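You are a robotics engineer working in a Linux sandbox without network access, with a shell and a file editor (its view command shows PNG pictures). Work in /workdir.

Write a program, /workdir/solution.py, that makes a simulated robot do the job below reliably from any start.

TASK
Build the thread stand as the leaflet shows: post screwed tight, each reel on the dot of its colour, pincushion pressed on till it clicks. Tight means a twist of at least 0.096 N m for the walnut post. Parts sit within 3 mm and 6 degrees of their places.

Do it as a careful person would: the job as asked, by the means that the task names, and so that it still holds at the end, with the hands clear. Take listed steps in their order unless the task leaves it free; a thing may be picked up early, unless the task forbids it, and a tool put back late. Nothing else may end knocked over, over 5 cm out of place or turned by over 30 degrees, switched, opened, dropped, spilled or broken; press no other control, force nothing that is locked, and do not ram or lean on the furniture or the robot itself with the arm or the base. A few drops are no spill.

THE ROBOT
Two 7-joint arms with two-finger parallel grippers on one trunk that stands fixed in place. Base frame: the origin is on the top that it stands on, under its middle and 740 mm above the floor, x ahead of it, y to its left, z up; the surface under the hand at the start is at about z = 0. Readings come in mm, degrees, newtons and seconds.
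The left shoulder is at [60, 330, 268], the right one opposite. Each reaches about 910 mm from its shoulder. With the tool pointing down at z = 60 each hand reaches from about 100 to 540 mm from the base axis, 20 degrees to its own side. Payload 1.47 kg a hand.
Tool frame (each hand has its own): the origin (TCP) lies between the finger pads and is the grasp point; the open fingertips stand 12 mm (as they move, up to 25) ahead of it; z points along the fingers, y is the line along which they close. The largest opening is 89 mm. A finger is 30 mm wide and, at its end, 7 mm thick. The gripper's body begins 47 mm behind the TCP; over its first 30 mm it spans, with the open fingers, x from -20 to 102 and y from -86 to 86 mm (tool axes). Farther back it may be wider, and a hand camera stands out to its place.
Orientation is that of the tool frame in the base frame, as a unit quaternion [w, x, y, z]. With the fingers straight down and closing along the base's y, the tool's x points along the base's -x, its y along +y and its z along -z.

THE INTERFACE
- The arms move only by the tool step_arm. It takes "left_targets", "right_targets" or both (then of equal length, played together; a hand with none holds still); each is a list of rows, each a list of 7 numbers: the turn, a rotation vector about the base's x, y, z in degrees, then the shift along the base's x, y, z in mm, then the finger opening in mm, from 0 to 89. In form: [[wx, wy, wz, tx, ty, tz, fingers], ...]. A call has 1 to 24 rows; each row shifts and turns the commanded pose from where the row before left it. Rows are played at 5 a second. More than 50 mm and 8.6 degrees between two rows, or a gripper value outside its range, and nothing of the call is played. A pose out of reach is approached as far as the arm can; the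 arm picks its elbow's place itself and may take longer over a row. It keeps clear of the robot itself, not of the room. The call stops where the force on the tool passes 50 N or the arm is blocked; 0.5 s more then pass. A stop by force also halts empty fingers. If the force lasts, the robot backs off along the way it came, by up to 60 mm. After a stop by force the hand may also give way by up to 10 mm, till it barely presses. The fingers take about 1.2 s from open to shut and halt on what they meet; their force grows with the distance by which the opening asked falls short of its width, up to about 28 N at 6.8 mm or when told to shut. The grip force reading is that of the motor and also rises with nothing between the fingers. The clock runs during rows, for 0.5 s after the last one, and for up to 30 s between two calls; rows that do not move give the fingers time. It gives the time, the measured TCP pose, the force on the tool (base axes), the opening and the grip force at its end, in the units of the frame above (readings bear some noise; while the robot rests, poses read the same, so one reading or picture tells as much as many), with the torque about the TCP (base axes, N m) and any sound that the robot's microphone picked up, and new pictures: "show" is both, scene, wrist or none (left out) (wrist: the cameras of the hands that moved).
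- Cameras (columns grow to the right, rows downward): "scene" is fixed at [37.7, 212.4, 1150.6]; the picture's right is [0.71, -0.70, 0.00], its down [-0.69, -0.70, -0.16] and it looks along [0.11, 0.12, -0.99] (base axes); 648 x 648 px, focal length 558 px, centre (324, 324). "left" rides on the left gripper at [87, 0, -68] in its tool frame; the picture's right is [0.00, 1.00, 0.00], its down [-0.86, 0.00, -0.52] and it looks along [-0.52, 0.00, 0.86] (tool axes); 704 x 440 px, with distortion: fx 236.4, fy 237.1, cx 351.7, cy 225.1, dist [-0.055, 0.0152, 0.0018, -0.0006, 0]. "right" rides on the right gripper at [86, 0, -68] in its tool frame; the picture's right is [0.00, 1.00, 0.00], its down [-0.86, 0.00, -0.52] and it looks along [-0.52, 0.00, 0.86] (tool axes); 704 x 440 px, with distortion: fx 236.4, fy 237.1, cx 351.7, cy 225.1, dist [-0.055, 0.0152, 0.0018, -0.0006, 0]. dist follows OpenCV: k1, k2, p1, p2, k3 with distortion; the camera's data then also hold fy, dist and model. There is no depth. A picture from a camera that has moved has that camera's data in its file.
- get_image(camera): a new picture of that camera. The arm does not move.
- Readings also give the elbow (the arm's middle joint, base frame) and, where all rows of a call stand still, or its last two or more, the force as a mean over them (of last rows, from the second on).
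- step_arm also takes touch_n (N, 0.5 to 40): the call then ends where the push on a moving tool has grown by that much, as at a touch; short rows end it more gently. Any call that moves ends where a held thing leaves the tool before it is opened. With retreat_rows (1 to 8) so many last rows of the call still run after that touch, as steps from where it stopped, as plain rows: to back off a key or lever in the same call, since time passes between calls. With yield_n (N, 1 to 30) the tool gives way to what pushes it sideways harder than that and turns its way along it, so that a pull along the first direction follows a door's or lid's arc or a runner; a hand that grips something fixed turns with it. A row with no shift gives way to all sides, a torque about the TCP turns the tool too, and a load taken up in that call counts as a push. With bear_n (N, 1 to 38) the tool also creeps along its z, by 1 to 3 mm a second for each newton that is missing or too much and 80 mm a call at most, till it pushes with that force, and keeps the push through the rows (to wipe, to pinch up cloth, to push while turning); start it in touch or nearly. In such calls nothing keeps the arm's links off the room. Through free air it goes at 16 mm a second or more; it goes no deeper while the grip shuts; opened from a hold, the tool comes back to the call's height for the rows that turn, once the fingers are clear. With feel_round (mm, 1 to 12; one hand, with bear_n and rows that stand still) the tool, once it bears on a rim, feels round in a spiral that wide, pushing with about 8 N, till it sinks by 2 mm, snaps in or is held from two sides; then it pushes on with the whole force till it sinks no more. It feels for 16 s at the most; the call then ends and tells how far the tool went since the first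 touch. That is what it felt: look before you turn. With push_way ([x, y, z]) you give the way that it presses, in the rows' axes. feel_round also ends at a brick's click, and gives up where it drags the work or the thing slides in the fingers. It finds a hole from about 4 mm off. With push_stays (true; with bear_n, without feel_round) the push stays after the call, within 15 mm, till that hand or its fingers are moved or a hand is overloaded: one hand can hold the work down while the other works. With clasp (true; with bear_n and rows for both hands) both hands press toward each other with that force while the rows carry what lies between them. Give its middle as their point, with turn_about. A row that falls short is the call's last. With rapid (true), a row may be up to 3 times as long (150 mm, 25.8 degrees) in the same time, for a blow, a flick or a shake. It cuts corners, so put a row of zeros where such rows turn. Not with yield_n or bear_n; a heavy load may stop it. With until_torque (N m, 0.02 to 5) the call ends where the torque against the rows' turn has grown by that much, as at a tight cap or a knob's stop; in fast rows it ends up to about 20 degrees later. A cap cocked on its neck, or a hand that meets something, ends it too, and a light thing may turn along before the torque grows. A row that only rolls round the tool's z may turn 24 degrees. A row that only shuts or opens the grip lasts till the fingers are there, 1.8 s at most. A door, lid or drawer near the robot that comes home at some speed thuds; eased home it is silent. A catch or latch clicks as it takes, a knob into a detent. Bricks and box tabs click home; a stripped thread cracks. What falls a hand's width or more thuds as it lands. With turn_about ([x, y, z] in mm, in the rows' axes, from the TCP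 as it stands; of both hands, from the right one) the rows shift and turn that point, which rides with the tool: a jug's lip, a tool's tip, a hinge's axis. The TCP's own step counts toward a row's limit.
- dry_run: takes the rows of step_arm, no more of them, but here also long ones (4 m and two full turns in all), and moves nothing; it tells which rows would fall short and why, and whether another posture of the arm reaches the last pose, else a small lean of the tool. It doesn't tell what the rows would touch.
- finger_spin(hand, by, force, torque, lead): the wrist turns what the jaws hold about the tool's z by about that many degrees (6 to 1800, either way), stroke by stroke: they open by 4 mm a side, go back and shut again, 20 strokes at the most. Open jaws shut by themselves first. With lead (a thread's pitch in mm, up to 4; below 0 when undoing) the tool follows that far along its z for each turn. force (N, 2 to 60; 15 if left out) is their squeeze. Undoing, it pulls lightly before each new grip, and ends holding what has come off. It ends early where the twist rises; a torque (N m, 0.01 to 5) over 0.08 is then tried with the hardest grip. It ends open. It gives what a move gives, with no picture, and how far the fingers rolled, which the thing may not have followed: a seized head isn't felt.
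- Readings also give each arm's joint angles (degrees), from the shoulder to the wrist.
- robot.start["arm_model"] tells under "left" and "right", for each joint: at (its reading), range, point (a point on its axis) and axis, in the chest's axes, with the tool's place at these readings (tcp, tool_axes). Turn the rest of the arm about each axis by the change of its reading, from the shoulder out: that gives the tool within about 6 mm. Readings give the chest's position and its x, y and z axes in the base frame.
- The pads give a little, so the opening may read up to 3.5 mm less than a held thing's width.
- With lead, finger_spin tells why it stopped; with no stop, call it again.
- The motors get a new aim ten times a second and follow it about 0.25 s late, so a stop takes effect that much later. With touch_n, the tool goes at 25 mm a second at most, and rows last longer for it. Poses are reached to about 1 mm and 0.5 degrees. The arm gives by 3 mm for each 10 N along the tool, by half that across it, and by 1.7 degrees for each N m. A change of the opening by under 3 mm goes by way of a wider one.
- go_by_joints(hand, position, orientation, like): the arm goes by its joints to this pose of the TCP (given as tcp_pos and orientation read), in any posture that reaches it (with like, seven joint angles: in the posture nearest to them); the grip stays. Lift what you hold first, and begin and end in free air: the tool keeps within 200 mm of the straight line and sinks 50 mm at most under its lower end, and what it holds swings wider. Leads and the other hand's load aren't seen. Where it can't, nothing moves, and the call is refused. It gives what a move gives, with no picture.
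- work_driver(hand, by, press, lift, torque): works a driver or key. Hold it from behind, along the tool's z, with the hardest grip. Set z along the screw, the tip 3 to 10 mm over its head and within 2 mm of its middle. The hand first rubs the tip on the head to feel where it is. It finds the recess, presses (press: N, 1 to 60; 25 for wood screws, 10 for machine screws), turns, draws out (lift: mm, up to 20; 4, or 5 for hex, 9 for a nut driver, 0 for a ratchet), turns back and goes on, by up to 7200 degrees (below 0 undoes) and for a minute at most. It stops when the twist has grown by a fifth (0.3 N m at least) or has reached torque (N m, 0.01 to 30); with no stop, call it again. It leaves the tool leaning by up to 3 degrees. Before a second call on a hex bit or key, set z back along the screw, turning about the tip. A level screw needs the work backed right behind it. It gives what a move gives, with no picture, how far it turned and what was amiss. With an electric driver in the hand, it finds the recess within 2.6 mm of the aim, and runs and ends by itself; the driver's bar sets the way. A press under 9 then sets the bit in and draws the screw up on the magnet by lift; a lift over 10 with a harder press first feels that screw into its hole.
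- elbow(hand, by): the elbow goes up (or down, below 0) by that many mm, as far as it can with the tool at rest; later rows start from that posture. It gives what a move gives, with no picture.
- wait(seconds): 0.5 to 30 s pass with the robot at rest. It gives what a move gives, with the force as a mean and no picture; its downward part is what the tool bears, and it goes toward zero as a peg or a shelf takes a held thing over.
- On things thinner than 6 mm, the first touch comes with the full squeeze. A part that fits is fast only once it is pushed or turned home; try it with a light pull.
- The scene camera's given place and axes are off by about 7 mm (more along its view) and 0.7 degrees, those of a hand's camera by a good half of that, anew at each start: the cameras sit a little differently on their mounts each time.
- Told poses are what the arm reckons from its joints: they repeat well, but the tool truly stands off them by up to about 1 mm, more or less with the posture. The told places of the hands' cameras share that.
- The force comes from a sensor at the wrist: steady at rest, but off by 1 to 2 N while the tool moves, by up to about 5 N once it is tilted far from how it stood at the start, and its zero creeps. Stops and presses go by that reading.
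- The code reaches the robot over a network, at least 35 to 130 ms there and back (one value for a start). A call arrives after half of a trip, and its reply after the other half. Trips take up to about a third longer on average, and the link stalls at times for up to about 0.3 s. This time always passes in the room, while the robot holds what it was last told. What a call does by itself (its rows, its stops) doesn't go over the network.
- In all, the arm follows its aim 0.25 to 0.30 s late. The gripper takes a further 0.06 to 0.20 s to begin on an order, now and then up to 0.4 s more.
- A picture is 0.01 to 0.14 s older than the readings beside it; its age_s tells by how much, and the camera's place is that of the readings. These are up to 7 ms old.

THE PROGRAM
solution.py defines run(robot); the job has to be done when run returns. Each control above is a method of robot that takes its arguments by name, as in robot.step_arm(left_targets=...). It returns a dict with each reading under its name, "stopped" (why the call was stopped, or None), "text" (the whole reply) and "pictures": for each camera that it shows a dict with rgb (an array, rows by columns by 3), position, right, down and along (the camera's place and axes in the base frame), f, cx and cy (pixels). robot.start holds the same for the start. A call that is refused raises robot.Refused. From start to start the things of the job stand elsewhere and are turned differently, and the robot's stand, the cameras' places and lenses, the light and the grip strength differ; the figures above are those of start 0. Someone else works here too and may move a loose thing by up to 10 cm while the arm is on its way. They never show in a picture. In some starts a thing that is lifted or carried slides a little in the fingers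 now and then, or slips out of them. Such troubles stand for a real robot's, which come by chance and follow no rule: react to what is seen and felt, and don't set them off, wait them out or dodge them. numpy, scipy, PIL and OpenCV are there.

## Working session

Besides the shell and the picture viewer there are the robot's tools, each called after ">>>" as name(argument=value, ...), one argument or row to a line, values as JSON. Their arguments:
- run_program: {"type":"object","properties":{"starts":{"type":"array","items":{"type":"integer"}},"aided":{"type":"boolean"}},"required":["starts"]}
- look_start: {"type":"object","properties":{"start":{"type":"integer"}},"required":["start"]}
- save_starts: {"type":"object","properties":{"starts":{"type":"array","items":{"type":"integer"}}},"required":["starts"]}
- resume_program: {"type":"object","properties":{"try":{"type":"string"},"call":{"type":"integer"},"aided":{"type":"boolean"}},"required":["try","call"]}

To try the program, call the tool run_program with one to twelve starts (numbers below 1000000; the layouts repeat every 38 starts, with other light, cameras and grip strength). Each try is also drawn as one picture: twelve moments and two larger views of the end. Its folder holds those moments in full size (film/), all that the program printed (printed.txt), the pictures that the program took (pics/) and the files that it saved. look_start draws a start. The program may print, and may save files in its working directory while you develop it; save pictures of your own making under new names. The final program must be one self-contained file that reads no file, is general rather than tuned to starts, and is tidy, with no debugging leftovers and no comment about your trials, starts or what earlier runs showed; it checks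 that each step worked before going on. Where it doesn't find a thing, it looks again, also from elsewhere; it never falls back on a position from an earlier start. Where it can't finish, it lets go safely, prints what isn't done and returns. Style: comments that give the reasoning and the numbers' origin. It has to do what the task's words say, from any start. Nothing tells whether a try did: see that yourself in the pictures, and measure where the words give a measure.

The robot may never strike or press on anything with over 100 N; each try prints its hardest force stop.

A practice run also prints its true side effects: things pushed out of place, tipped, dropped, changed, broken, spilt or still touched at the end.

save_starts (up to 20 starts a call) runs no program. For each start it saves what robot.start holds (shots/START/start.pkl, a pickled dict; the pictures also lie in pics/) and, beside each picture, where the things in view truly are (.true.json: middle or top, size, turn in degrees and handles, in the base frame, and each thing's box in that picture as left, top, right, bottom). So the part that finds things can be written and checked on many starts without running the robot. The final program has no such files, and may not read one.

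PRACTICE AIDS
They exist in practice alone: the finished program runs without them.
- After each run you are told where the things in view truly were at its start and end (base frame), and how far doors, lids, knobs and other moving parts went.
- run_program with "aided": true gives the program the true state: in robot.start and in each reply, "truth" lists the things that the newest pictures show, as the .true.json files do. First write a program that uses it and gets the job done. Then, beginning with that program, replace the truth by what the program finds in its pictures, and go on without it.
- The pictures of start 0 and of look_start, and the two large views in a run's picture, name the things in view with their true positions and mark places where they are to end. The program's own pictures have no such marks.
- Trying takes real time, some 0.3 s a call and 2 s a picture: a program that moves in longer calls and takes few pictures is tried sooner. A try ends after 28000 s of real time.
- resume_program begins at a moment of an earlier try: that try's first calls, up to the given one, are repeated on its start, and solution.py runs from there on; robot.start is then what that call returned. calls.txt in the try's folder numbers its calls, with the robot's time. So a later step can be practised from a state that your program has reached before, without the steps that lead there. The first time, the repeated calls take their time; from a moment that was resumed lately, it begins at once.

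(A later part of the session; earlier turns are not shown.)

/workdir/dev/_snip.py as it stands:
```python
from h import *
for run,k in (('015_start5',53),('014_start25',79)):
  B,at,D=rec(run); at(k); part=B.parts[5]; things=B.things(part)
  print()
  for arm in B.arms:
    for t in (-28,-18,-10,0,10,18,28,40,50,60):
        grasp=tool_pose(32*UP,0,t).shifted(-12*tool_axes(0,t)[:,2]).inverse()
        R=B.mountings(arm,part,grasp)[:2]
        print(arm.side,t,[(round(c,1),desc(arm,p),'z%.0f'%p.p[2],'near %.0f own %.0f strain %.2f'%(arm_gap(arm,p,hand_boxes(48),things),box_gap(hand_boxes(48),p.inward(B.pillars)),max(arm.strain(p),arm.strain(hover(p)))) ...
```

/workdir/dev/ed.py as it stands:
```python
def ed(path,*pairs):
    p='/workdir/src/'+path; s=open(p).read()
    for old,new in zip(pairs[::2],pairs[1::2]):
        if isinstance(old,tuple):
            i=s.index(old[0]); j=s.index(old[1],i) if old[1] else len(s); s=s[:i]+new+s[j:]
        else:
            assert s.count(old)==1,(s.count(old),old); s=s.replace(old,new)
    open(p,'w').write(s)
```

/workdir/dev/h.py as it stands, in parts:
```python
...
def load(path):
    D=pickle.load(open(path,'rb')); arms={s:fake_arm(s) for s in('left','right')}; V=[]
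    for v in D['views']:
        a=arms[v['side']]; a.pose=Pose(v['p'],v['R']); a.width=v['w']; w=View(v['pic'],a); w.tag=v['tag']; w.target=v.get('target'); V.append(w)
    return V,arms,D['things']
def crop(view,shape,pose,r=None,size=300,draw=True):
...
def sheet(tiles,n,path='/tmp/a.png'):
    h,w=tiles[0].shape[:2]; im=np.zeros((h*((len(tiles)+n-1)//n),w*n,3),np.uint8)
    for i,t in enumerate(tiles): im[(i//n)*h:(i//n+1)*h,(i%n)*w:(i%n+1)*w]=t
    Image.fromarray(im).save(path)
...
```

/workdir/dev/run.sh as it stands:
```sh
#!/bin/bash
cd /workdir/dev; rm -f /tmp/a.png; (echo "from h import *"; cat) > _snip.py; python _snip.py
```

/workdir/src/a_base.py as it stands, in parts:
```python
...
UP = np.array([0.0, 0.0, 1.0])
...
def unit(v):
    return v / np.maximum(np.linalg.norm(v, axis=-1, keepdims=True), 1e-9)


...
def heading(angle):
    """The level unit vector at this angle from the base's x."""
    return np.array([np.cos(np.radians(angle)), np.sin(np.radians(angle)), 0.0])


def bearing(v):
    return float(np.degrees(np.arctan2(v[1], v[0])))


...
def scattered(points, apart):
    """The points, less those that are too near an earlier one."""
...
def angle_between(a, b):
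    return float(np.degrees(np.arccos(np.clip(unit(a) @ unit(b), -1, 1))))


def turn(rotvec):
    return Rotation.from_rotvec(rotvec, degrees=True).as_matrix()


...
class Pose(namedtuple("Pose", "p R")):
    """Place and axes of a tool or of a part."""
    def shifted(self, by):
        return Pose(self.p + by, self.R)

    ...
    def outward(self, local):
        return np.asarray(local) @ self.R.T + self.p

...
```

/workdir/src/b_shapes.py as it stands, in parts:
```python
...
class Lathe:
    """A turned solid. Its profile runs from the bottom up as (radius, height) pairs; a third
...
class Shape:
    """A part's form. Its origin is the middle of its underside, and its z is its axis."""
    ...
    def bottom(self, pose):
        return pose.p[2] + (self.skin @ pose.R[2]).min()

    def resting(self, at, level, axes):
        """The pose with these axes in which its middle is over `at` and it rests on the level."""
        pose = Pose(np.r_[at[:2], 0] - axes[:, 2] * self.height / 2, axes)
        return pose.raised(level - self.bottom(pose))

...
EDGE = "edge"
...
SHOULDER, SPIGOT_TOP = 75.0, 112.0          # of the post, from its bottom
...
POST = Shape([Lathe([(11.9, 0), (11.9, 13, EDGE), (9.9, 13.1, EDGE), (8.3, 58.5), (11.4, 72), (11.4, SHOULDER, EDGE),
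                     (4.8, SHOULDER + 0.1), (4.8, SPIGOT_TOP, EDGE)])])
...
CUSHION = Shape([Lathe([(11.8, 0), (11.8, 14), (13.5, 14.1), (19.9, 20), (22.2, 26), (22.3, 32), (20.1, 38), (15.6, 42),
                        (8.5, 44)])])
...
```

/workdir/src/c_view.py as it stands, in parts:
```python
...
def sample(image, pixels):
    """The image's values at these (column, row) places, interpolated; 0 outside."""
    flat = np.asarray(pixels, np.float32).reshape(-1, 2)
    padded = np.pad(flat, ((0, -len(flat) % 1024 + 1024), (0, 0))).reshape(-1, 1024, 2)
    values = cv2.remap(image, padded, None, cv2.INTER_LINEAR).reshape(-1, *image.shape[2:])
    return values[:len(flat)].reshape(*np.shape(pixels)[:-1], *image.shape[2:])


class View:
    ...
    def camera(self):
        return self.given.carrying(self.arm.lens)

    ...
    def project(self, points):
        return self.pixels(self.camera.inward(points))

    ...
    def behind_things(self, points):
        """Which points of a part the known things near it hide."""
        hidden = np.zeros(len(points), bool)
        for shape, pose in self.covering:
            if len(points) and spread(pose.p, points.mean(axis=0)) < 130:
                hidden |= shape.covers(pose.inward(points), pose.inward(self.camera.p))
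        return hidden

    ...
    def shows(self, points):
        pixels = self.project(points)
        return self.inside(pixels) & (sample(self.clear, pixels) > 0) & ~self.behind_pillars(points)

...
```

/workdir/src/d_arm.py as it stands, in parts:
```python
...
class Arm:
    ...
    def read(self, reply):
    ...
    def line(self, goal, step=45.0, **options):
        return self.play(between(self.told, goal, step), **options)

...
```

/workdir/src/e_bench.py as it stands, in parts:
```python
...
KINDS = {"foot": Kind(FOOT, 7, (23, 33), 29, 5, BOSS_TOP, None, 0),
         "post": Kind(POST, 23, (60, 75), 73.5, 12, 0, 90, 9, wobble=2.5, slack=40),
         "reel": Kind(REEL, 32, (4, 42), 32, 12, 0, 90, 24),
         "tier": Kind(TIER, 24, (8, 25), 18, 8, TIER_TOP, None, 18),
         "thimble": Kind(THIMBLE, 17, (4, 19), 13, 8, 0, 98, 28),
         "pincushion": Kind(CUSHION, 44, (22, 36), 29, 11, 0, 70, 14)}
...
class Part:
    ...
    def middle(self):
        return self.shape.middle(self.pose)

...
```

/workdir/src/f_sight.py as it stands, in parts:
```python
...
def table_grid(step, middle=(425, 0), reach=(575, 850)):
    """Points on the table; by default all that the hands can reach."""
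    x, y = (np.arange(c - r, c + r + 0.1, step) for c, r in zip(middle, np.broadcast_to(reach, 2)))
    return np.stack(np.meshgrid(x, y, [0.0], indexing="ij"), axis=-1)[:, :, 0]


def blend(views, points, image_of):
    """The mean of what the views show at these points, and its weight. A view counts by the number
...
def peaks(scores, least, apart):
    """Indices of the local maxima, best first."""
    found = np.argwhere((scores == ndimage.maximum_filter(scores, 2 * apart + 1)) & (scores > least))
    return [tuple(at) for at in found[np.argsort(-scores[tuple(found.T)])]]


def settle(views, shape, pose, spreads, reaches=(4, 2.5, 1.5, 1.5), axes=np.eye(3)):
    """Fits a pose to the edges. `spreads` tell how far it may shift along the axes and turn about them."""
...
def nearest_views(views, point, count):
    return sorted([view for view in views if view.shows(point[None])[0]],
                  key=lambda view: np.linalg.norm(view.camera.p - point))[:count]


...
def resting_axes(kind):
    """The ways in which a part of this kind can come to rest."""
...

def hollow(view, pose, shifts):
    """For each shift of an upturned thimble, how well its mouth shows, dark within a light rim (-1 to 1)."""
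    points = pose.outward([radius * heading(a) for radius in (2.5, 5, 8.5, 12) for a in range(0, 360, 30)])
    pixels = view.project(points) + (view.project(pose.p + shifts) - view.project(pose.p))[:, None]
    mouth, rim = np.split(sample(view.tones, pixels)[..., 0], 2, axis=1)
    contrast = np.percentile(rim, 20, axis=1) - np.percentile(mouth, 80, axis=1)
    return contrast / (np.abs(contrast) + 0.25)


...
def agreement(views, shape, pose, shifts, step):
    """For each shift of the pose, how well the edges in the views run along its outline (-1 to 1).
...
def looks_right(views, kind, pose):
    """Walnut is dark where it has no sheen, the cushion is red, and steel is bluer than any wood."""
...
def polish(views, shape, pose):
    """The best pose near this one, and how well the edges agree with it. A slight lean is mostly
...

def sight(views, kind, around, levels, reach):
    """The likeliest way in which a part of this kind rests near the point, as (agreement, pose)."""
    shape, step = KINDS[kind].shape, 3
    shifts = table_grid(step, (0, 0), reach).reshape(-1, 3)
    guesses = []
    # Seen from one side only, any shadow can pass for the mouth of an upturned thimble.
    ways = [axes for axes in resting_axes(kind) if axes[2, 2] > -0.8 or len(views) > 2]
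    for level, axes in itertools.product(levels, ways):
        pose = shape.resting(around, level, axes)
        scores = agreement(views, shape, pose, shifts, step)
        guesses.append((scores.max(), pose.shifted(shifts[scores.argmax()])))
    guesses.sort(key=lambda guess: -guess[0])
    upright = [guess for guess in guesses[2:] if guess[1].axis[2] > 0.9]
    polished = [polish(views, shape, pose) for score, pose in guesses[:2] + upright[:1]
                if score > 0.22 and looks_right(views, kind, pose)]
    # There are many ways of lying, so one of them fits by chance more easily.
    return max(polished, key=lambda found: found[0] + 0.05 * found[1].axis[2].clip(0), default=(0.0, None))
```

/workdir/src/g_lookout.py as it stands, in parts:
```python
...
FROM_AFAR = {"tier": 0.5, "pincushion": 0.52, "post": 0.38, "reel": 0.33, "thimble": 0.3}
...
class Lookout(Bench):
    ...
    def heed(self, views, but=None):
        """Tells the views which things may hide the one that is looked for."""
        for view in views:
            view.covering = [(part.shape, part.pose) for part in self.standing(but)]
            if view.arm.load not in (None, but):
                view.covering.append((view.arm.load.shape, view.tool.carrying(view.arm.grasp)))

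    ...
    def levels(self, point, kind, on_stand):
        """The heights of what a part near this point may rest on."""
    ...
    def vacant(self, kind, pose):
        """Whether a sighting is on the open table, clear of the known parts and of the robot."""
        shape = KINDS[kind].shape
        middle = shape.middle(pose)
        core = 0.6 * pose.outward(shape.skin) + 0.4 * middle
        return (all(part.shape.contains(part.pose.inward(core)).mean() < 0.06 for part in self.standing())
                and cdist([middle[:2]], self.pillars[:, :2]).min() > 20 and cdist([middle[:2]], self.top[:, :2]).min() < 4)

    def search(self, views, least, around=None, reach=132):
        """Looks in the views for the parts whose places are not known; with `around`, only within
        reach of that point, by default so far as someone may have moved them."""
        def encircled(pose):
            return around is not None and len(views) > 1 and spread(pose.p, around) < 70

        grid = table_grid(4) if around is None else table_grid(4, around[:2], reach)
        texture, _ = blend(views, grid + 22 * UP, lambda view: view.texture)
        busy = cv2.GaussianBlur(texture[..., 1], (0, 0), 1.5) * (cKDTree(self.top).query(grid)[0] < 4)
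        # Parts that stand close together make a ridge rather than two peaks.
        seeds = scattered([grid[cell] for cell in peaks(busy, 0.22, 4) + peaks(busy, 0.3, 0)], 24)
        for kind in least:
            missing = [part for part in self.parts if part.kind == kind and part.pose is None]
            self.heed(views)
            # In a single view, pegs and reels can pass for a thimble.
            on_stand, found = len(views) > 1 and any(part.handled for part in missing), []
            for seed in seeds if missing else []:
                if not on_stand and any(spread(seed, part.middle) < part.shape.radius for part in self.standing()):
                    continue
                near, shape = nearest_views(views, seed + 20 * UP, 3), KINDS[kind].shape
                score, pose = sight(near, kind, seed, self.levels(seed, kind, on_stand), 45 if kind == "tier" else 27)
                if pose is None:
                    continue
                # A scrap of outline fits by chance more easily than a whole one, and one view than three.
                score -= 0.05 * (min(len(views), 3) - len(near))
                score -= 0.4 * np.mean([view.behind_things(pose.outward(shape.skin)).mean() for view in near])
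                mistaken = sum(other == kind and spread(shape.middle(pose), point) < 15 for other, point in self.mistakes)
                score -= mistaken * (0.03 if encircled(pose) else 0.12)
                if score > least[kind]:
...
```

View /workdir/runs/017_start123/film.png

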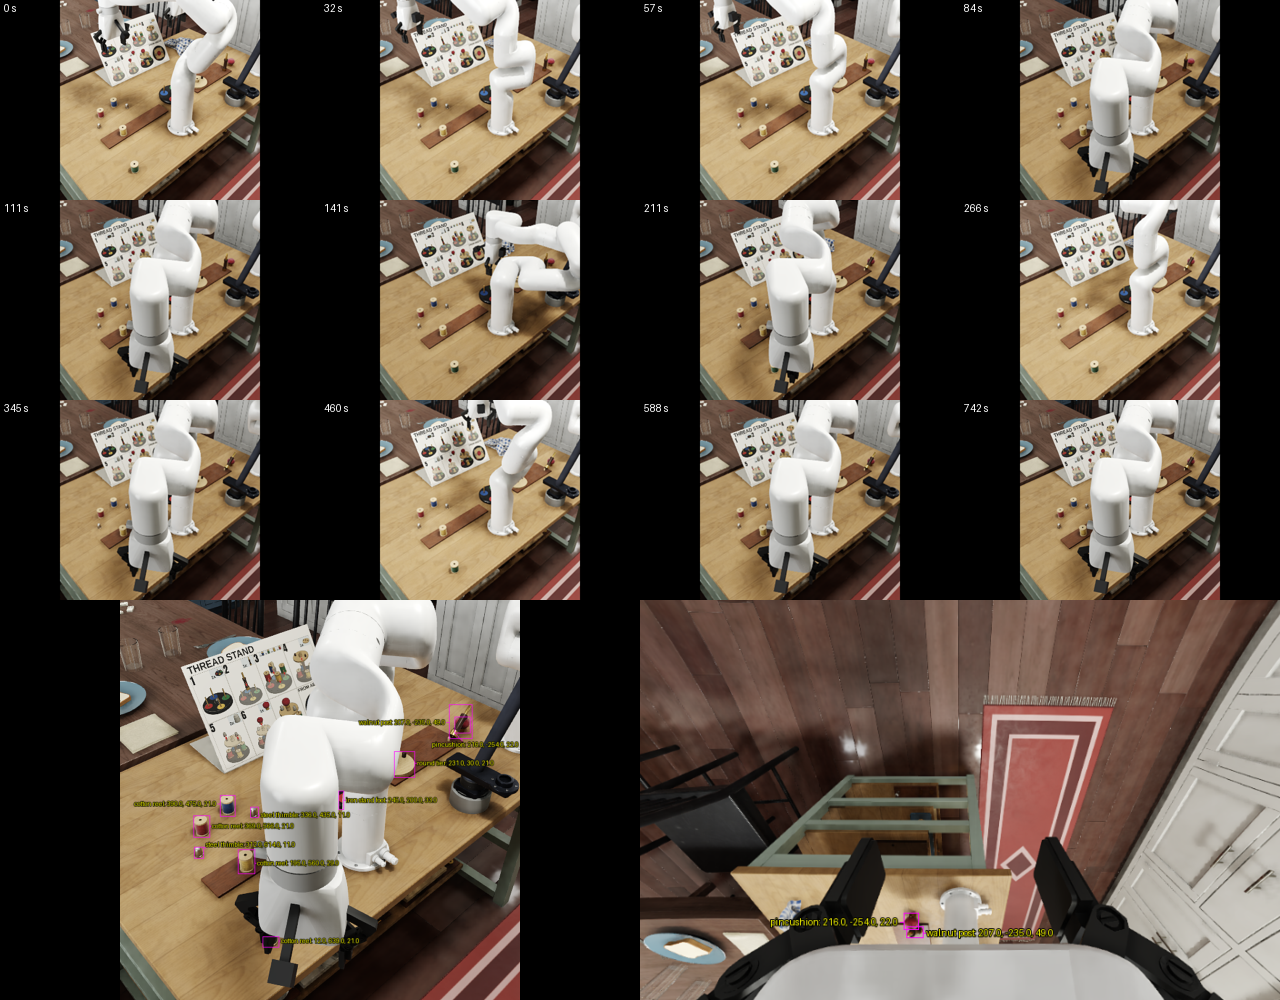

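```bash
cd /workdir; dev/run.sh <<'EOF'
B,at,D=rec('017_start123')
P=Pose(np.array([207,-235,20.]),np.eye(3))
c=[]
for k in range(24,len(D['views'])):
    v=at(k,False)
    if v.shows(np.array([[207,-235,49.]]))[0]: c.append((np.linalg.norm(v.camera.p-[207,-235,49]),k))
print([(round(d),k) for d,k in c])
ks=[24,25,26,27,28,29]+[k for d,k in sorted(c) if k>29][:6]
tiles=[]
for k in ks:
    v=at(k,False); im=crop(v,CUSHION,P,r=240*90/np.linalg.norm(v.camera.p-P.p),size=320,draw=False).copy(); cv2.putText(im,str(k),(5,18),0,0.6,(255,255,255),2); tiles.append(im)
sheet(tiles,4)
EOF
```

```text
[(195, 24), (326, 25), (300, 26), (399, 27), (356, 29), (577, 31), (736, 32), (483, 37), (492, 39), (623, 41), (487, 44), (640, 45), (508, 50), (474, 52), (589, 54), (433, 57), (562, 58), (532, 63), (466, 65), (533, 70), (692, 71), (494, 76), (483, 78), (607, 80), (458, 83), (601, 84), (519, 89), (469, 91)]
```

View /tmp/a.png

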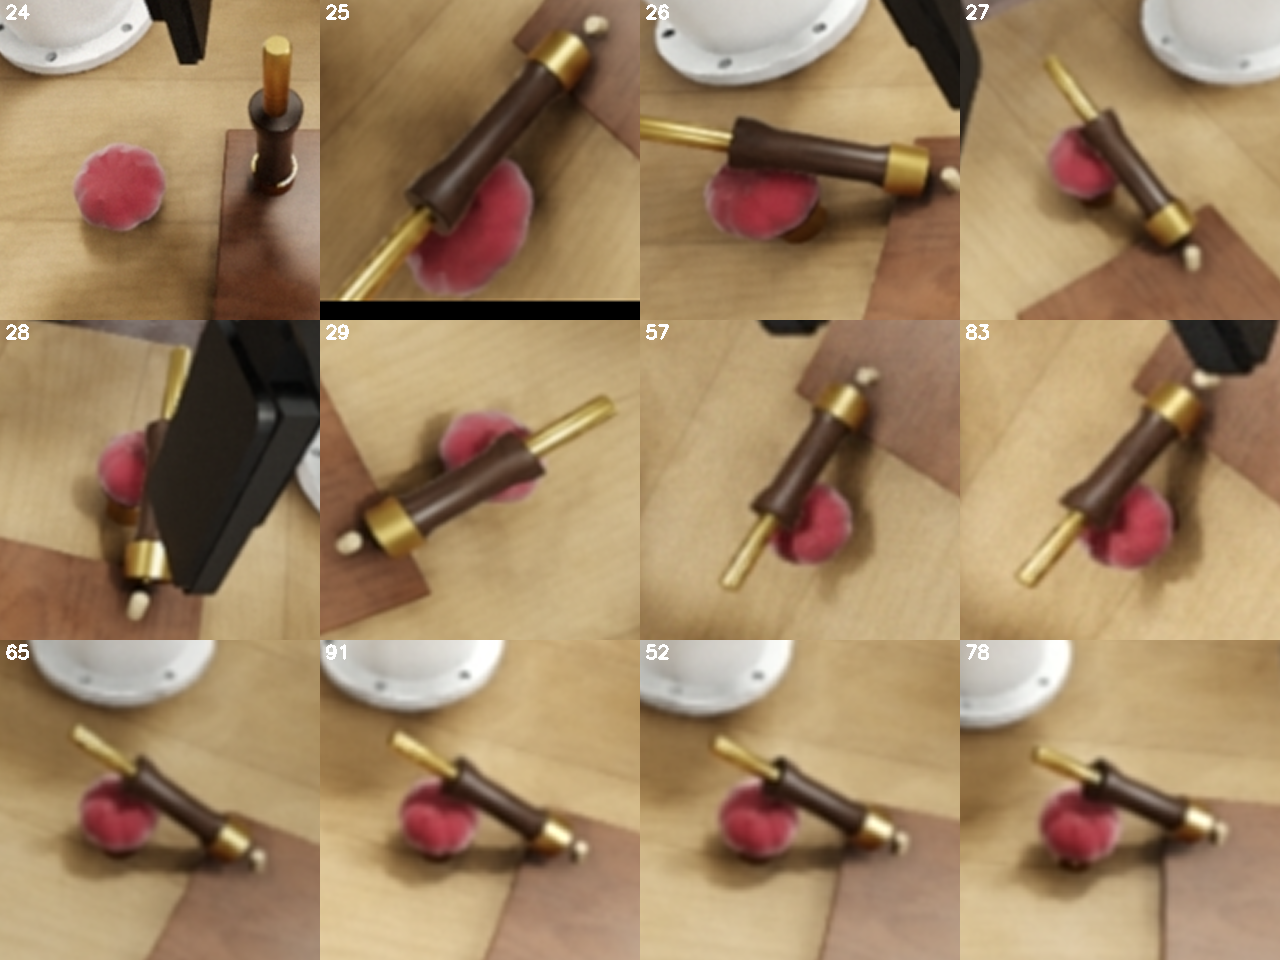

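```bash
cd /workdir; for f in runs/0{11,12,13,14,15,16,17}*/log.txt; do python - "$f" <<'EOF'
import sys,re
L=open(sys.argv[1]).read().split('\n')
for i,l in enumerate(L):
    m=re.search(r'WIDTH (.*?) ([\d.]+) ([\d.]+) (\[.*?\])(.*)',l)
    if m and float(m.group(3))<float(m.group(2))-1.2 and float(m.group(2))<50:
        nxt=next((x for x in L[i+1:] if (' found '+m.group(1).split()[-1] in x.replace(' red','').replace(' green','').replace(' blue','').replace(' yellow','') or 'on pin' in x)),'') if float(m.group(3))<3 else ''
        prev=next((x for x in L[:i][::-1] if ' examine ' in x),'')
        print(sys.argv[1][5:-8],m.group(1),m.group(2),m.group(3),m.group(4),m.group(5)[:18],'| from',re.search(r'\[.*?\]',prev).group(0),'|',re.sub(r'.*v\d+ ','',nxt)[:60])
EOF
done
```

```text
011_start35 tier 23.60 0.00 [493.0 -53.2 171.4]   | from [493.2 -53.0 108.7] | on pin tier 0.75 [0.1 0.1 -0.3]
011_start35 thimble 18.40 0.00 [406.3 -1.7 212.6]  stopped in row 14 | from [133.2 -29.0 10.9] | found thimble 0.70 [217.9 26.9 12.5] 178.45 [0.0 0.0 0.0 0.0
012_start5 yellow reel 31.60 0.00 [444.7 -182.1 330.2]  stopped in row 4  | from [370.3 -49.3 21.8] | on pin yellow reel 0.19 [4.9 3.8 -2.5]
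014_start12 thimble 18.50 0.00 [312.8 456.9 74.4]  stopped in row 10 | from [56.8 643.8 11.4] | found thimble  0.71 [202.0 595.1 18.5] 0.00 [0.0 0.0 0.0 0.0
014_start12 thimble 17.90 0.00 [181.5 682.1 69.3]  stopped in row 17 | from [152.0 586.4 8.4] | found thimble  0.56 [206.2 713.2 8.3] 98.00 [0.0 0.0 0.0 0.0
014_start18 tier 23.90 10.80 [304.7 -194.3 81.3]   | from [302.3 -194.6 18.9] | 
014_start18 tier 10.80 0.00 [304.4 -193.5 80.5]  stopped in row 1  | from [302.3 -194.6 18.9] | found tier  0.88 [309.3 -192.1 18.7] 6.48 [0.0 0.0 0.0 0.0]
014_start25 yellow reel 30.90 0.00 [213.7 32.9 329.6]  stopped in row 8  | from [289.9 88.8 21.7] | on pin yellow reel 0.21 [5.0 4.3 -1.5]
015_start5 thimble 18.40 0.00 [235.2 -196.0 189.5]  stopped in row 10 | from [237.2 26.1 11.6] | on pin thimble 0.07 [-0.2 -2.9 -3.5]
015_start54 red reel 30.80 0.00 [533.7 382.3 358.0]  stopped in row 18 | from [408.2 755.6 21.0] | found red reel  0.95 [536.5 511.7 18.9] 0.00 [-53.7 -11.6 53
015_start54 red reel 32.00 0.00 [285.3 200.5 213.1]  stopped in row 10 | from [408.4 112.7 21.5] | on pin red reel 0.14 [-16.3 -14.2 13.5]
016_start102 thimble 18.80 0.00 [340.4 343.7 93.4]  stopped in row 14 | from [40.1 662.1 10.8] | found thimble  0.76 [308.8 500.3 10.1] 0.00 [0.0 0.0 0.0 0.0
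016_start97 thimble 18.70 0.00 [380.9 370.7 74.2]  stopped in row 9  | from [391.1 634.0 11.4] | found thimble  0.67 [405.3 514.6 10.6] 0.00 [0.0 0.0 0.0 0.0
017_start122 thimble 18.90 0.00 [286.7 260.8 83.0]  stopped in row 10 | from [333.9 384.1 10.8] | on pin thimble 0.20 [5.3 2.2 9.9]
017_start123 post 22.80 0.00 [264.3 -51.1 194.9]  stopped in row 7  | from [201.5 -177.5 63.2] | found post ? 0.36 [740.0 579.2 9.4] 91.08 [0.0 0.0 0.0 0.0]
017_start144 post 22.90 9.90 [198.3 -174.5 134.4]   | from [198.6 -174.5 63.6] | 
```

```bash
cd /workdir/dev; cat > /tmp/e.py <<'EOF'
from ed import ed
ed('f_sight.py',
"def hollow(view, pose, shifts):",
'''def propped_axes(kind):
    """The ways in which it can lean on something else, so closely spaced that no end is 5 mm off."""
    shape = KINDS[kind].shape
    step = min(20, np.degrees(10 / max(shape.radius, shape.height / 2)))
    return [turn(lean * heading(azimuth)) for lean in np.arange(step, {"reel": 90, "tier": 60}.get(kind, 170), step)
            for azimuth in np.linspace(0, 360, int(360 * np.sin(np.radians(lean)) / step) + 2)[1:]]


def hollow(view, pose, shifts):''',
"def sight(views, kind, around, levels, reach):","def sight(views, kind, around, levels, reach, ways=resting_axes):",
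"    ways = [axes for axes in resting_axes(kind) if","    ways = [axes for axes in ways(kind) if",
)
ed('g_lookout.py',
"    def search(self, views, least, around=None, reach=132):","    def search(self, views, least, around=None, reach=132, ways=resting_axes):",
"on_stand, found = len(views) > 1 and any(part.handled for part in missing), []",
"on_stand = len(views) > 1 and (ways is propped_axes or any(part.handled for part in missing))\n            found = []",
"""                score, pose = sight(near, kind, seed, self.levels(seed, kind, on_stand), 45 if kind == "tier" else 27)""",
"""                levels = self.levels(seed, kind, on_stand)
                score, pose = sight(near, kind, seed, levels, 45 if kind == "tier" else 27, ways)""",
)
EOF
PYTHONPATH=. python /tmp/e.py; cd ..; dev/run.sh <<'EOF'
import time
print({k:len(propped_axes(k)) for k in FROM_AFAR})
B,at,D=rec('017_start123')
V=[at(k) for k in range(25,30)]
B.post.handled=True
for ways in (resting_axes,propped_axes):
    t=time.time(); B.post.pose=None
    B.search(V,{'post':0.2},np.array([264,-51,0.]),220,ways); print(B.dbg,time.time()-t)
sheet([crop(v,POST,B.post.pose) for v in V],5)
V=[at(k) for k in range(30,43)]
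for ways in (resting_axes,propped_axes):
    t=time.time(); B.post.pose=None
    B.search(V,{'post':0.2},ways=ways); print(B.dbg,time.time()-t)
EOF
```

```text
{'tier': 90, 'pincushion': 106, 'post': 398, 'reel': 53, 'thimble': 106}
found post ? 0.29 [191.2 -246.3 20.3] 91.00 [0.0 0.0 0.0 0.0]
[(np.float64(0.29), array([ 191., -246.,   20.]), 91), (np.float64(0.21), array([ 192., -227.,   19.]), 88)] 6.098310947418213
found post ? 0.34 [211.5 -206.7 57.2] 18.31 [0.0 0.0 0.0 0.0]
[(np.float64(0.34), array([ 209., -216.,   56.]), 23), (np.float64(0.34), array([ 211., -207.,   57.]), 18), (np.float64(0.3), array([ 217., -196.,   55.]), 19), (np.float64(0.3), array([ 221., -198.,   56.]), 20)] 54.75343346595764
found post ? 0.31 [740.7 -372.6 12.5] 91.48 [0.0 0.0 0.0 0.0]
[(np.float64(0.31), array([ 741., -374.,   13.]), 92), (np.float64(0.31), array([ 741., -373.,   12.]), 91), (np.float64(0.29), array([ 739., -336.,   12.]), 91), (np.float64(0.29), array([ -85., -375.,   12.]), 90), (np.float64(0.26), array([234., 562.,  11.]), 92), (np.float64(0.25), array([222., 846.,  13.]), 92)] 42.07787871360779
found post ? 0.37 [208.8 -236.2 51.1] 54.50 [0.0 0.0 0.0 0.0]
[(np.float64(0.37), array([ 209., -236.,   51.]), 54), (np.float64(0.37), array([ 209., -236.,   51.]), 54), (np.float64(0.37), array([ 209., -236.,   51.]), 55), (np.float64(0.36), array([ 209., -236.,   51.]), 54), (np.float64(0.32), array([ 721., -336.,   47.]), 145), (np.float64(0.32), array([ 218., -219.,   34.]), 123), (np.float64(0.32), array([ 222., -201.,   65.]), 21), (np.float64(0.3), array([ 222., -209.,   50.]), 137), (np.float64(0.3), array([224., 588.,  57.]), 25), (np.float64(0.29), array([159., 834.,  52.]), 154), (np.float64(0.29), array([ -86., -381.,   12.]), 92), (np.float64(0.29), array([215.,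 835.,  55.]), 163), (np.float64(0.28), array([158., 834.,  52.]), 154), (np.float64(0.28), array([ 739., -373.,   12.]), 94), (np.float64(0.26), array([ 739., -377.,   12.]), 92), (np.float64(0.25), array([110.,  -8.,  52.]), 152), (np.float64(0.25), array([ 226., -442.,   55.]), 166), (np.float64(0.24), array([248.,  83.,  41.]), 130), (np.float64(0.24), array([234., 259.,  41.]), 134), (np.float64(0.24), array([236., 565.,  54.]), 30), (np.float64(0.22), array([574., 849.,  52.]), 153), (np.float64(0.22), array([-82., 384.,  12.]), 96), (np.float64(0.22), array([-80., 780.,  15.]), 99), (np.float64(0.22), array([230., 246.,  50.]), 41), (np.float64(0.21), array([225., 217.,  42.]), 136), (np.float64(0.21), array([ 61., 846.,  12.]), 94)] 380.7999641895294
```

View /tmp/a.png

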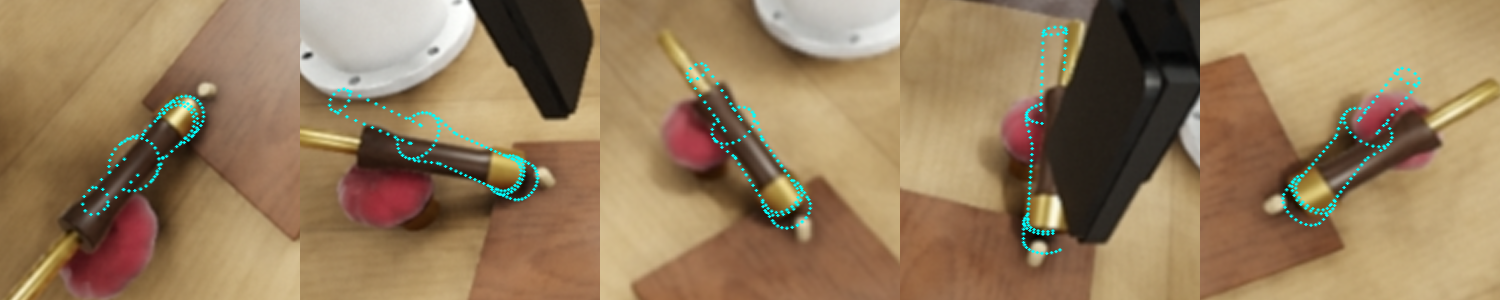

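```bash
cd /workdir; dev/run.sh <<'EOF'
import time
B,at,D=rec('017_start123')
V=[at(k) for k in range(25,30)]
B.post.handled=True; B.post.pose=None; B.heed(V)
near=nearest_views(V,np.array([208,-236,20.]),3)
s,p=sight(near,'post',np.array([208,-236,0.]),[0,8],27,propped_axes); print(s,POST.middle(p),angle_between(p.axis,UP),POST.bottom(p))
print([agreement([v],POST,p,np.zeros((1,3)),1) for v in V],[V.index(v) for v in near], looks_right(near,'post',p))
print([np.mean(v.behind_things(p.outward(POST.skin))) for v in V], B.vacant('post',p))
grid=table_grid(4,(264,-51),220)
texture,_=blend(V,grid+22*UP,lambda v:v.texture); busy=cv2.GaussianBlur(texture[...,1],(0,0),1.5)*(cKDTree(B.top).query(grid)[0]<4)
seeds=scattered([grid[c] for c in peaks(busy,0.22,4)+peaks(busy,0.3,0)],24); print(np.array(seeds)[:,:2].tolist())
sheet([crop(v,POST,p) for v in V],5)
EOF
```

```text
0.39896905003536304 [ 207.73 -240.76   19.4 ] 93.50350837707656 6.924616909494162
[array([0.37]), array([0.45]), array([0.35]), array([0.11]), array([0.38])] [1, 0, 4] True
[np.float64(0.4041666666666667), np.float64(0.4666666666666667), np.float64(0.44583333333333336), np.float64(0.425), np.float64(0.36666666666666664)] False
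[[200.0, -183.0], [216.0, -235.0], [456.0, -139.0], [284.0, 169.0], [232.0, -11.0], [232.0, 69.0], [232.0, 29.0], [220.0, 169.0], [220.0, -271.0], [480.0, -107.0], [76.0, 5.0], [476.0, -247.0], [208.0, -207.0], [232.0, -199.0], [184.0, -203.0]]
```

View /tmp/a.png

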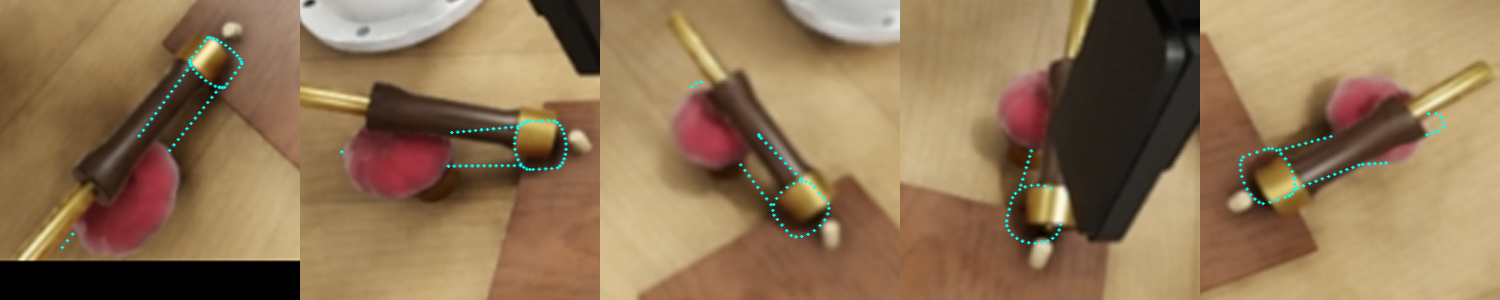

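```bash
cd /workdir; dev/run.sh <<'EOF'
import time
B,at,D=rec('017_start123')
V=[at(k) for k in range(25,30)]
B.post.handled=True; B.post.pose=None; B.heed(V)
near=nearest_views(V,np.array([208,-236,20.]),3)
around=np.array([216,-235,0.]); shape=POST
for step in (3,4.5,6):
    shifts=table_grid(step,(0,0),27).reshape(-1,3); G=[]
    for level,axes in itertools.product([0,8],propped_axes('post')):
        pose=shape.resting(around,level,axes); sc=agreement(near,shape,pose,shifts,step); G.append((sc.max(),pose.shifted(shifts[sc.argmax()]),level))
    G.sort(key=lambda g:-g[0]); print('step',step)
    for s,p,l in G[:12]:
        s2,p2=polish(near,shape,p)
        print(f'{s:.2f}',l,shape.middle(p).round(),round(angle_between(p.axis,UP)),round(bearing(p.axis)),'->',f'{s2:.2f}',shape.middle(p2).round(),round(angle_between(p2.axis,UP)),round(bearing(p2.axis)),B.vacant('post',p2))
EOF
```

```text
step 3
0.43 0 [ 207. -241.   17.] 102 -90 -> 0.45 [ 207. -241.   16.] 102 -88 False
0.41 0 [ 222. -235.   17.] 102 -69 -> 0.35 [ 220. -235.   17.] 100 -74 False
0.40 0 [ 204. -247.   12.] 92 -90 -> 0.36 [ 207. -246.   12.] 94 -87 False
0.39 0 [ 216. -238.   17.] 102 -80 -> 0.38 [ 217. -236.   17.] 100 -78 False
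0.38 8 [ 225. -232.   25.] 102 -69 -> 0.29 [ 224. -232.   24.] 99 -68 False
0.38 0 [ 192. -241.   16.] 102 -100 -> 0.34 [ 191. -243.   17.] 101 -103 True
0.38 8 [ 192. -244.   20.] 92 -100 -> 0.31 [ 192. -243.   21.] 90 -100 True
0.37 8 [ 204. -244.   20.] 92 -90 -> 0.37 [ 206. -242.   21.] 90 -89 False
0.37 0 [ 204. -241.   44.] 51 -77 -> 0.44 [ 207. -237.   48.] 55 -80 True
0.36 8 [ 216. -235.   25.] 102 -80 -> 0.30 [ 216. -234.   26.] 101 -80 False
0.36 8 [ 204. -241.   45.] 61 -90 -> 0.42 [ 205. -239.   45.] 68 -88 False
0.35 8 [ 198. -238.   25.] 102 -90 -> 0.26 [ 198. -237.   25.] 103 -88 False
step 4.5
0.42 0 [ 207. -240.   17.] 102 -90 -> 0.46 [ 207. -241.   16.] 99 -87 False
0.40 0 [ 202. -248.   12.] 92 -90 -> 0.31 [ 202. -247.   11.] 92 -90 False
0.39 0 [ 220. -235.   17.] 102 -69 -> 0.37 [ 219. -235.   17.] 102 -74 False
0.39 8 [ 194. -244.   20.] 92 -100 -> 0.32 [ 192. -242.   22.] 90 -99 True
0.37 0 [ 216. -240.   17.] 102 -80 -> 0.37 [ 217. -239.   17.] 99 -77 False
0.37 0 [ 194. -240.   16.] 102 -100 -> 0.34 [ 195. -240.   16.] 99 -97 True
0.36 8 [ 225. -230.   25.] 102 -69 -> 0.27 [ 224. -231.   24.] 99 -69 False
0.36 8 [ 207. -244.   20.] 92 -90 -> 0.37 [ 207. -242.   21.] 91 -90 False
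0.36 8 [ 216. -235.   25.] 102 -80 -> 0.30 [ 216. -234.   26.] 101 -80 False
0.35 8 [ 202. -244.   37.] 72 -90 -> 0.44 [ 203. -241.   41.] 70 -89 False
0.35 0 [ 207. -248.   12.] 92 -80 -> 0.30 [ 207. -245.   14.] 94 -80 False
0.35 8 [ 202. -244.   28.] 82 -90 -> 0.39 [ 201. -243.   30.] 81 -89 False
step 6
0.33 0 [ 189. -244.   16.] 102 -100 -> 0.29 [ 190. -244.   17.] 101 -103 True
0.33 0 [ 225. -232.   17.] 102 -69 -> 0.27 [ 224. -233.   17.] 102 -70 True
0.33 8 [ 189. -244.   20.] 92 -100 -> 0.29 [ 191. -243.   20.] 90 -101 True
0.32 8 [ 225. -232.   25.] 102 -69 -> 0.29 [ 224. -232.   24.] 99 -68 False
0.32 0 [ 195. -244.   17.] 102 -90 -> 0.27 [ 195. -242.   16.] 99 -90 True
0.30 8 [ 195. -238.   25.] 102 -90 -> 0.26 [ 194. -238.   24.] 100 -89 True
0.30 8 [ 207. -238.   52.] 51 -77 -> 0.40 [ 208. -238.   51.] 57 -81 True
0.30 8 [ 201. -244.   37.] 72 -90 -> 0.44 [ 202. -241.   41.] 70 -89 False
0.30 8 [ 219. -214.   60.] 153 112 -> 0.28 [ 218. -213.   60.] 152 115 True
0.30 8 [ 189. -238.   24.] 102 -100 -> 0.22 [ 191. -237.   24.] 104 -96 True
0.30 0 [ 219. -238.   17.] 102 -80 -> 0.36 [ 218. -238.   15.] 99 -80 False
0.30 8 [ 195. -244.   20.] 92 -90 -> 0.30 [ 195. -243.   20.] 92 -90 True
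```

```bash
cd /workdir; dev/run.sh <<'EOF'
B,at,D=rec('017_start123')
V=[at(k) for k in range(25,30)]
B.post.handled=True; B.post.pose=None; B.heed(V)
p=POST.resting(np.array([204,-241,0.]),0,turn(51*heading(-77+90)))
for i in range(4):
    p,sup=settle(V,POST,p,[5,5,5,6,6,6],(6,4,2.5,1.5,1.5)); print(sup,POST.middle(p),angle_between(p.axis,UP),bearing(p.axis),POST.bottom(p),[agreement([v],POST,p,np.zeros((1,3)),1)[0].round(2) for v in V])
sheet([crop(v,POST,p,size=400) for v in V],3)
EOF
```

```text
0.6403679847717285 [ 207.51 -238.99   49.71] 59.52701621012787 -81.78289305373472 11.142409680643452 [np.float64(0.36), np.float64(0.49), np.float64(0.41), np.float64(0.59), np.float64(0.46)]
0.6452114582061768 [ 207.5  -238.94   49.71] 59.84055850716275 -81.93631246489628 11.433940567936368 [np.float64(0.36), np.float64(0.48), np.float64(0.42), np.float64(0.6), np.float64(0.47)]
0.6474529504776001 [ 207.52 -238.94   49.71] 59.821992081538454 -81.92728048388193 11.365778884404168 [np.float64(0.36), np.float64(0.48), np.float64(0.42), np.float64(0.59), np.float64(0.47)]
0.6425282955169678 [ 207.51 -238.91   49.76] 59.843356532209 -81.93302958844674 11.348381495308704 [np.float64(0.36), np.float64(0.48), np.float64(0.42), np.float64(0.6), np.float64(0.47)]
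```

View /tmp/a.png

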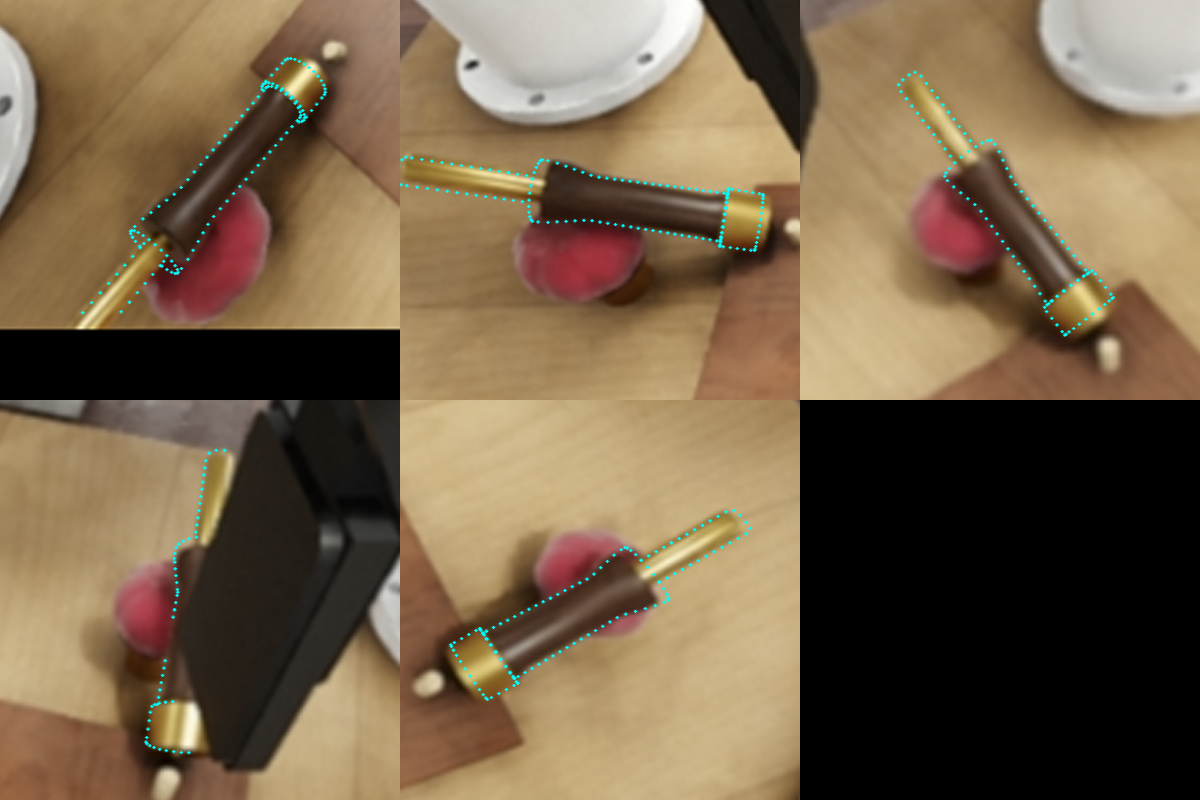

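```bash
cd /workdir; dev/run.sh <<'EOF'
B,at,D=rec('017_start123')
V=[at(k) for k in range(25,30)]
B.post.handled=True; B.post.pose=None; B.heed(V)
ax=turn(59.8*heading(-82+90))
p=Pose(np.array([207.3,-235.5,48.5])-56*ax[:,2],ax)
tiles=[]
for v in V[:3]+V[4:]:
    # rectified side view in the plane through the axis, facing the camera
    side=unit(np.cross(p.axis,v.camera.p-POST.middle(p)))
    zz,rr=np.meshgrid(np.arange(-10,120,0.125),np.arange(-16,16,0.125))
    pts=p.p+zz[...,None]*p.axis+rr[...,None]*side
    im=sample(v.rgb,v.project(pts)).copy()
    for z in range(0,120,10): cv2.line(im,(int((z+10)*8),0),(int((z+10)*8),14),(255,255,255),1); cv2.putText(im,str(z),(int((z+10)*8)+2,26),0,0.4,(255,255,255),1)
    S=POST.solids[0]
    for sg in (1,-1): cv2.polylines(im,[np.c_[(S.z+10)*8,(16+sg*S.r)*8].round().astype(np.int32)],False,(0,255,255),1)
    tiles.append(im); print(angle_between(p.axis,v.camera.p-POST.middle(p)))
sheet(tiles,1)
EOF
```

```text
78.28432460097831
97.15036641025256
98.31738520130554
95.4542062751433
```

View /tmp/a.png

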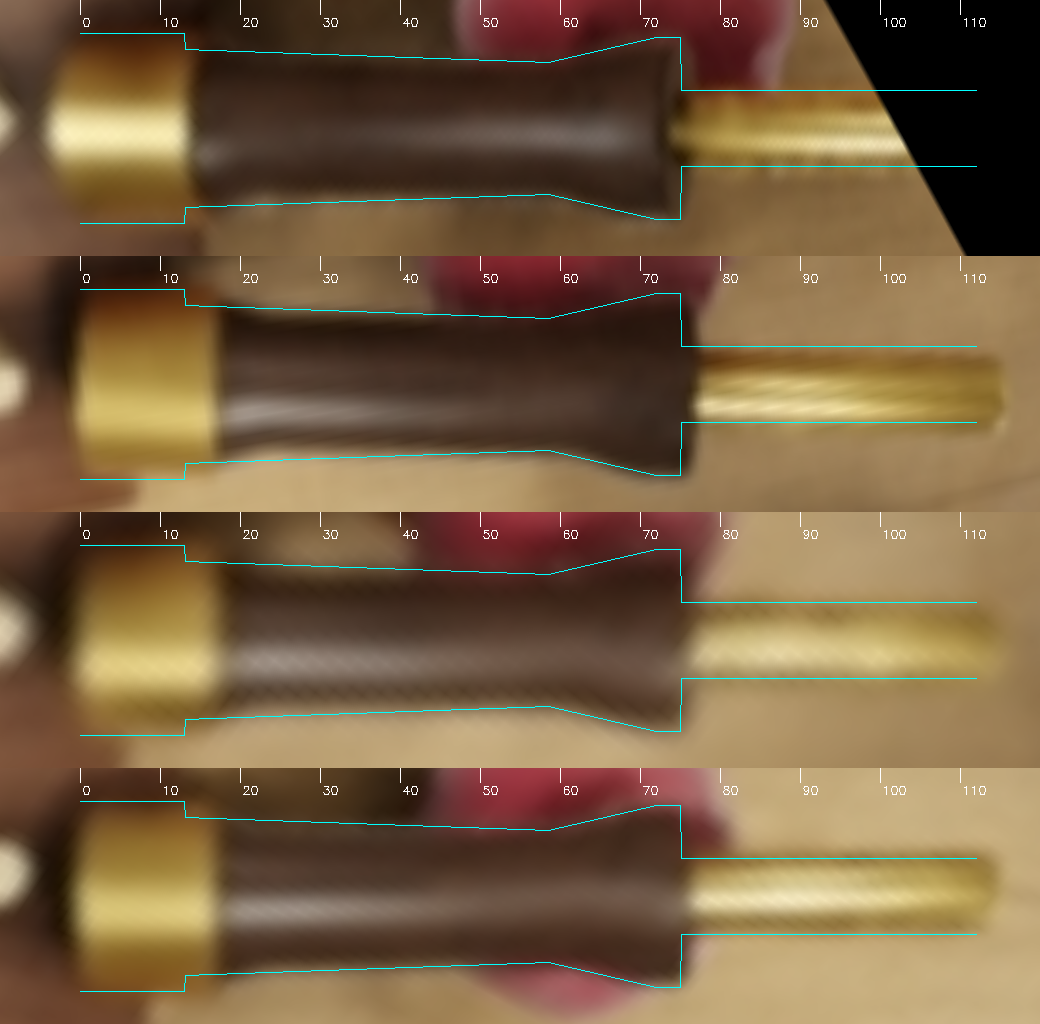

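```bash
cd /workdir; python - <<'EOF'
import json,glob
d=json.load(open(glob.glob('/workdir/shots/9/pics/*scene*.true.json')[0])) if glob.glob('/workdir/shots/9/pics/*scene*.true.json') else None
print([t for t in (d if isinstance(d,list) else d.get('things',d)) if 'post' in str(t)][:1])
EOF
dev/run.sh <<'EOF'
import re
def post(h,r1=9.9,waist=58.5,rw=8.3,head=72,rf=11.9):
    return Shape([Lathe([(rf, 0), (rf, h, EDGE), (r1, h+.1, EDGE), (rw, waist), (11.4, head), (11.4, SHOULDER, EDGE),(4.8, SHOULDER + 0.1), (4.8, SPIGOT_TOP, EDGE)])])
cases=[]
for run in ['017_start121','017_start124','016_start78','016_start91','016_start105','017_start139']:
    B,at,D=rec(run); L=open(f'/workdir/runs/{run}/log.txt').read()
    ks=[int(k) for k in re.findall(r' v(\d+) examine post',L)][:2]
    V=[at(k) for k in ks]; B.heed(V,B.post); cases.append((run,V,B.post.pose))
    k=int(re.findall(r' v(\d+) sits yellow',L)[-1]); V=[at(k)]; B.heed(V,B.post); cases.append((run,V,B.post.pose))
B,at,D=rec('017_start123'); V=[at(k) for k in range(25,30)]; B.post.pose=None; B.heed(V); ax=turn(59.8*heading(-82+90))
cases.append(('prop',V,Pose(np.array([207.3,-235.5,48.5])-56*ax[:,2],ax)))
for h in (13,15,16,17,18):
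    S=post(h); out=[]
    for run,V,p in cases:
        s,q=polish(V,S,p); out.append(s)
    print(h,np.array(out),np.mean(out[:-1]).round(3),S.middle(q))
EOF
```

```text
[{'name': 'walnut post', 'centre': [201.0, -175.0, 64.0], 'size': [24.0, 24.0, 112.0], 'yaw': -90.0, 'tilt': 0, 'foot_top_z': [8.0, 120.0], 'box': [373, 129, 383, 152]}]
13 [0.7  0.57 0.65 0.5  0.66 0.49 0.82 0.62 0.63 0.58 0.66 0.67 0.48] 0.629 [ 207.21 -236.18   48.69]
15 [0.7  0.61 0.65 0.51 0.66 0.53 0.82 0.65 0.63 0.57 0.66 0.69 0.54] 0.638 [ 207.29 -236.84   48.98]
16 [0.69 0.61 0.65 0.51 0.66 0.5  0.81 0.66 0.63 0.58 0.65 0.68 0.58] 0.636 [ 207.25 -236.24   48.8 ]
17 [0.69 0.59 0.64 0.51 0.66 0.49 0.81 0.66 0.63 0.56 0.64 0.68 0.6 ] 0.631 [ 207.24 -235.75   48.68]
18 [0.68 0.58 0.63 0.49 0.66 0.49 0.81 0.65 0.63 0.55 0.63 0.67 0.58] 0.623 [ 207.35 -234.96   48.65]
```

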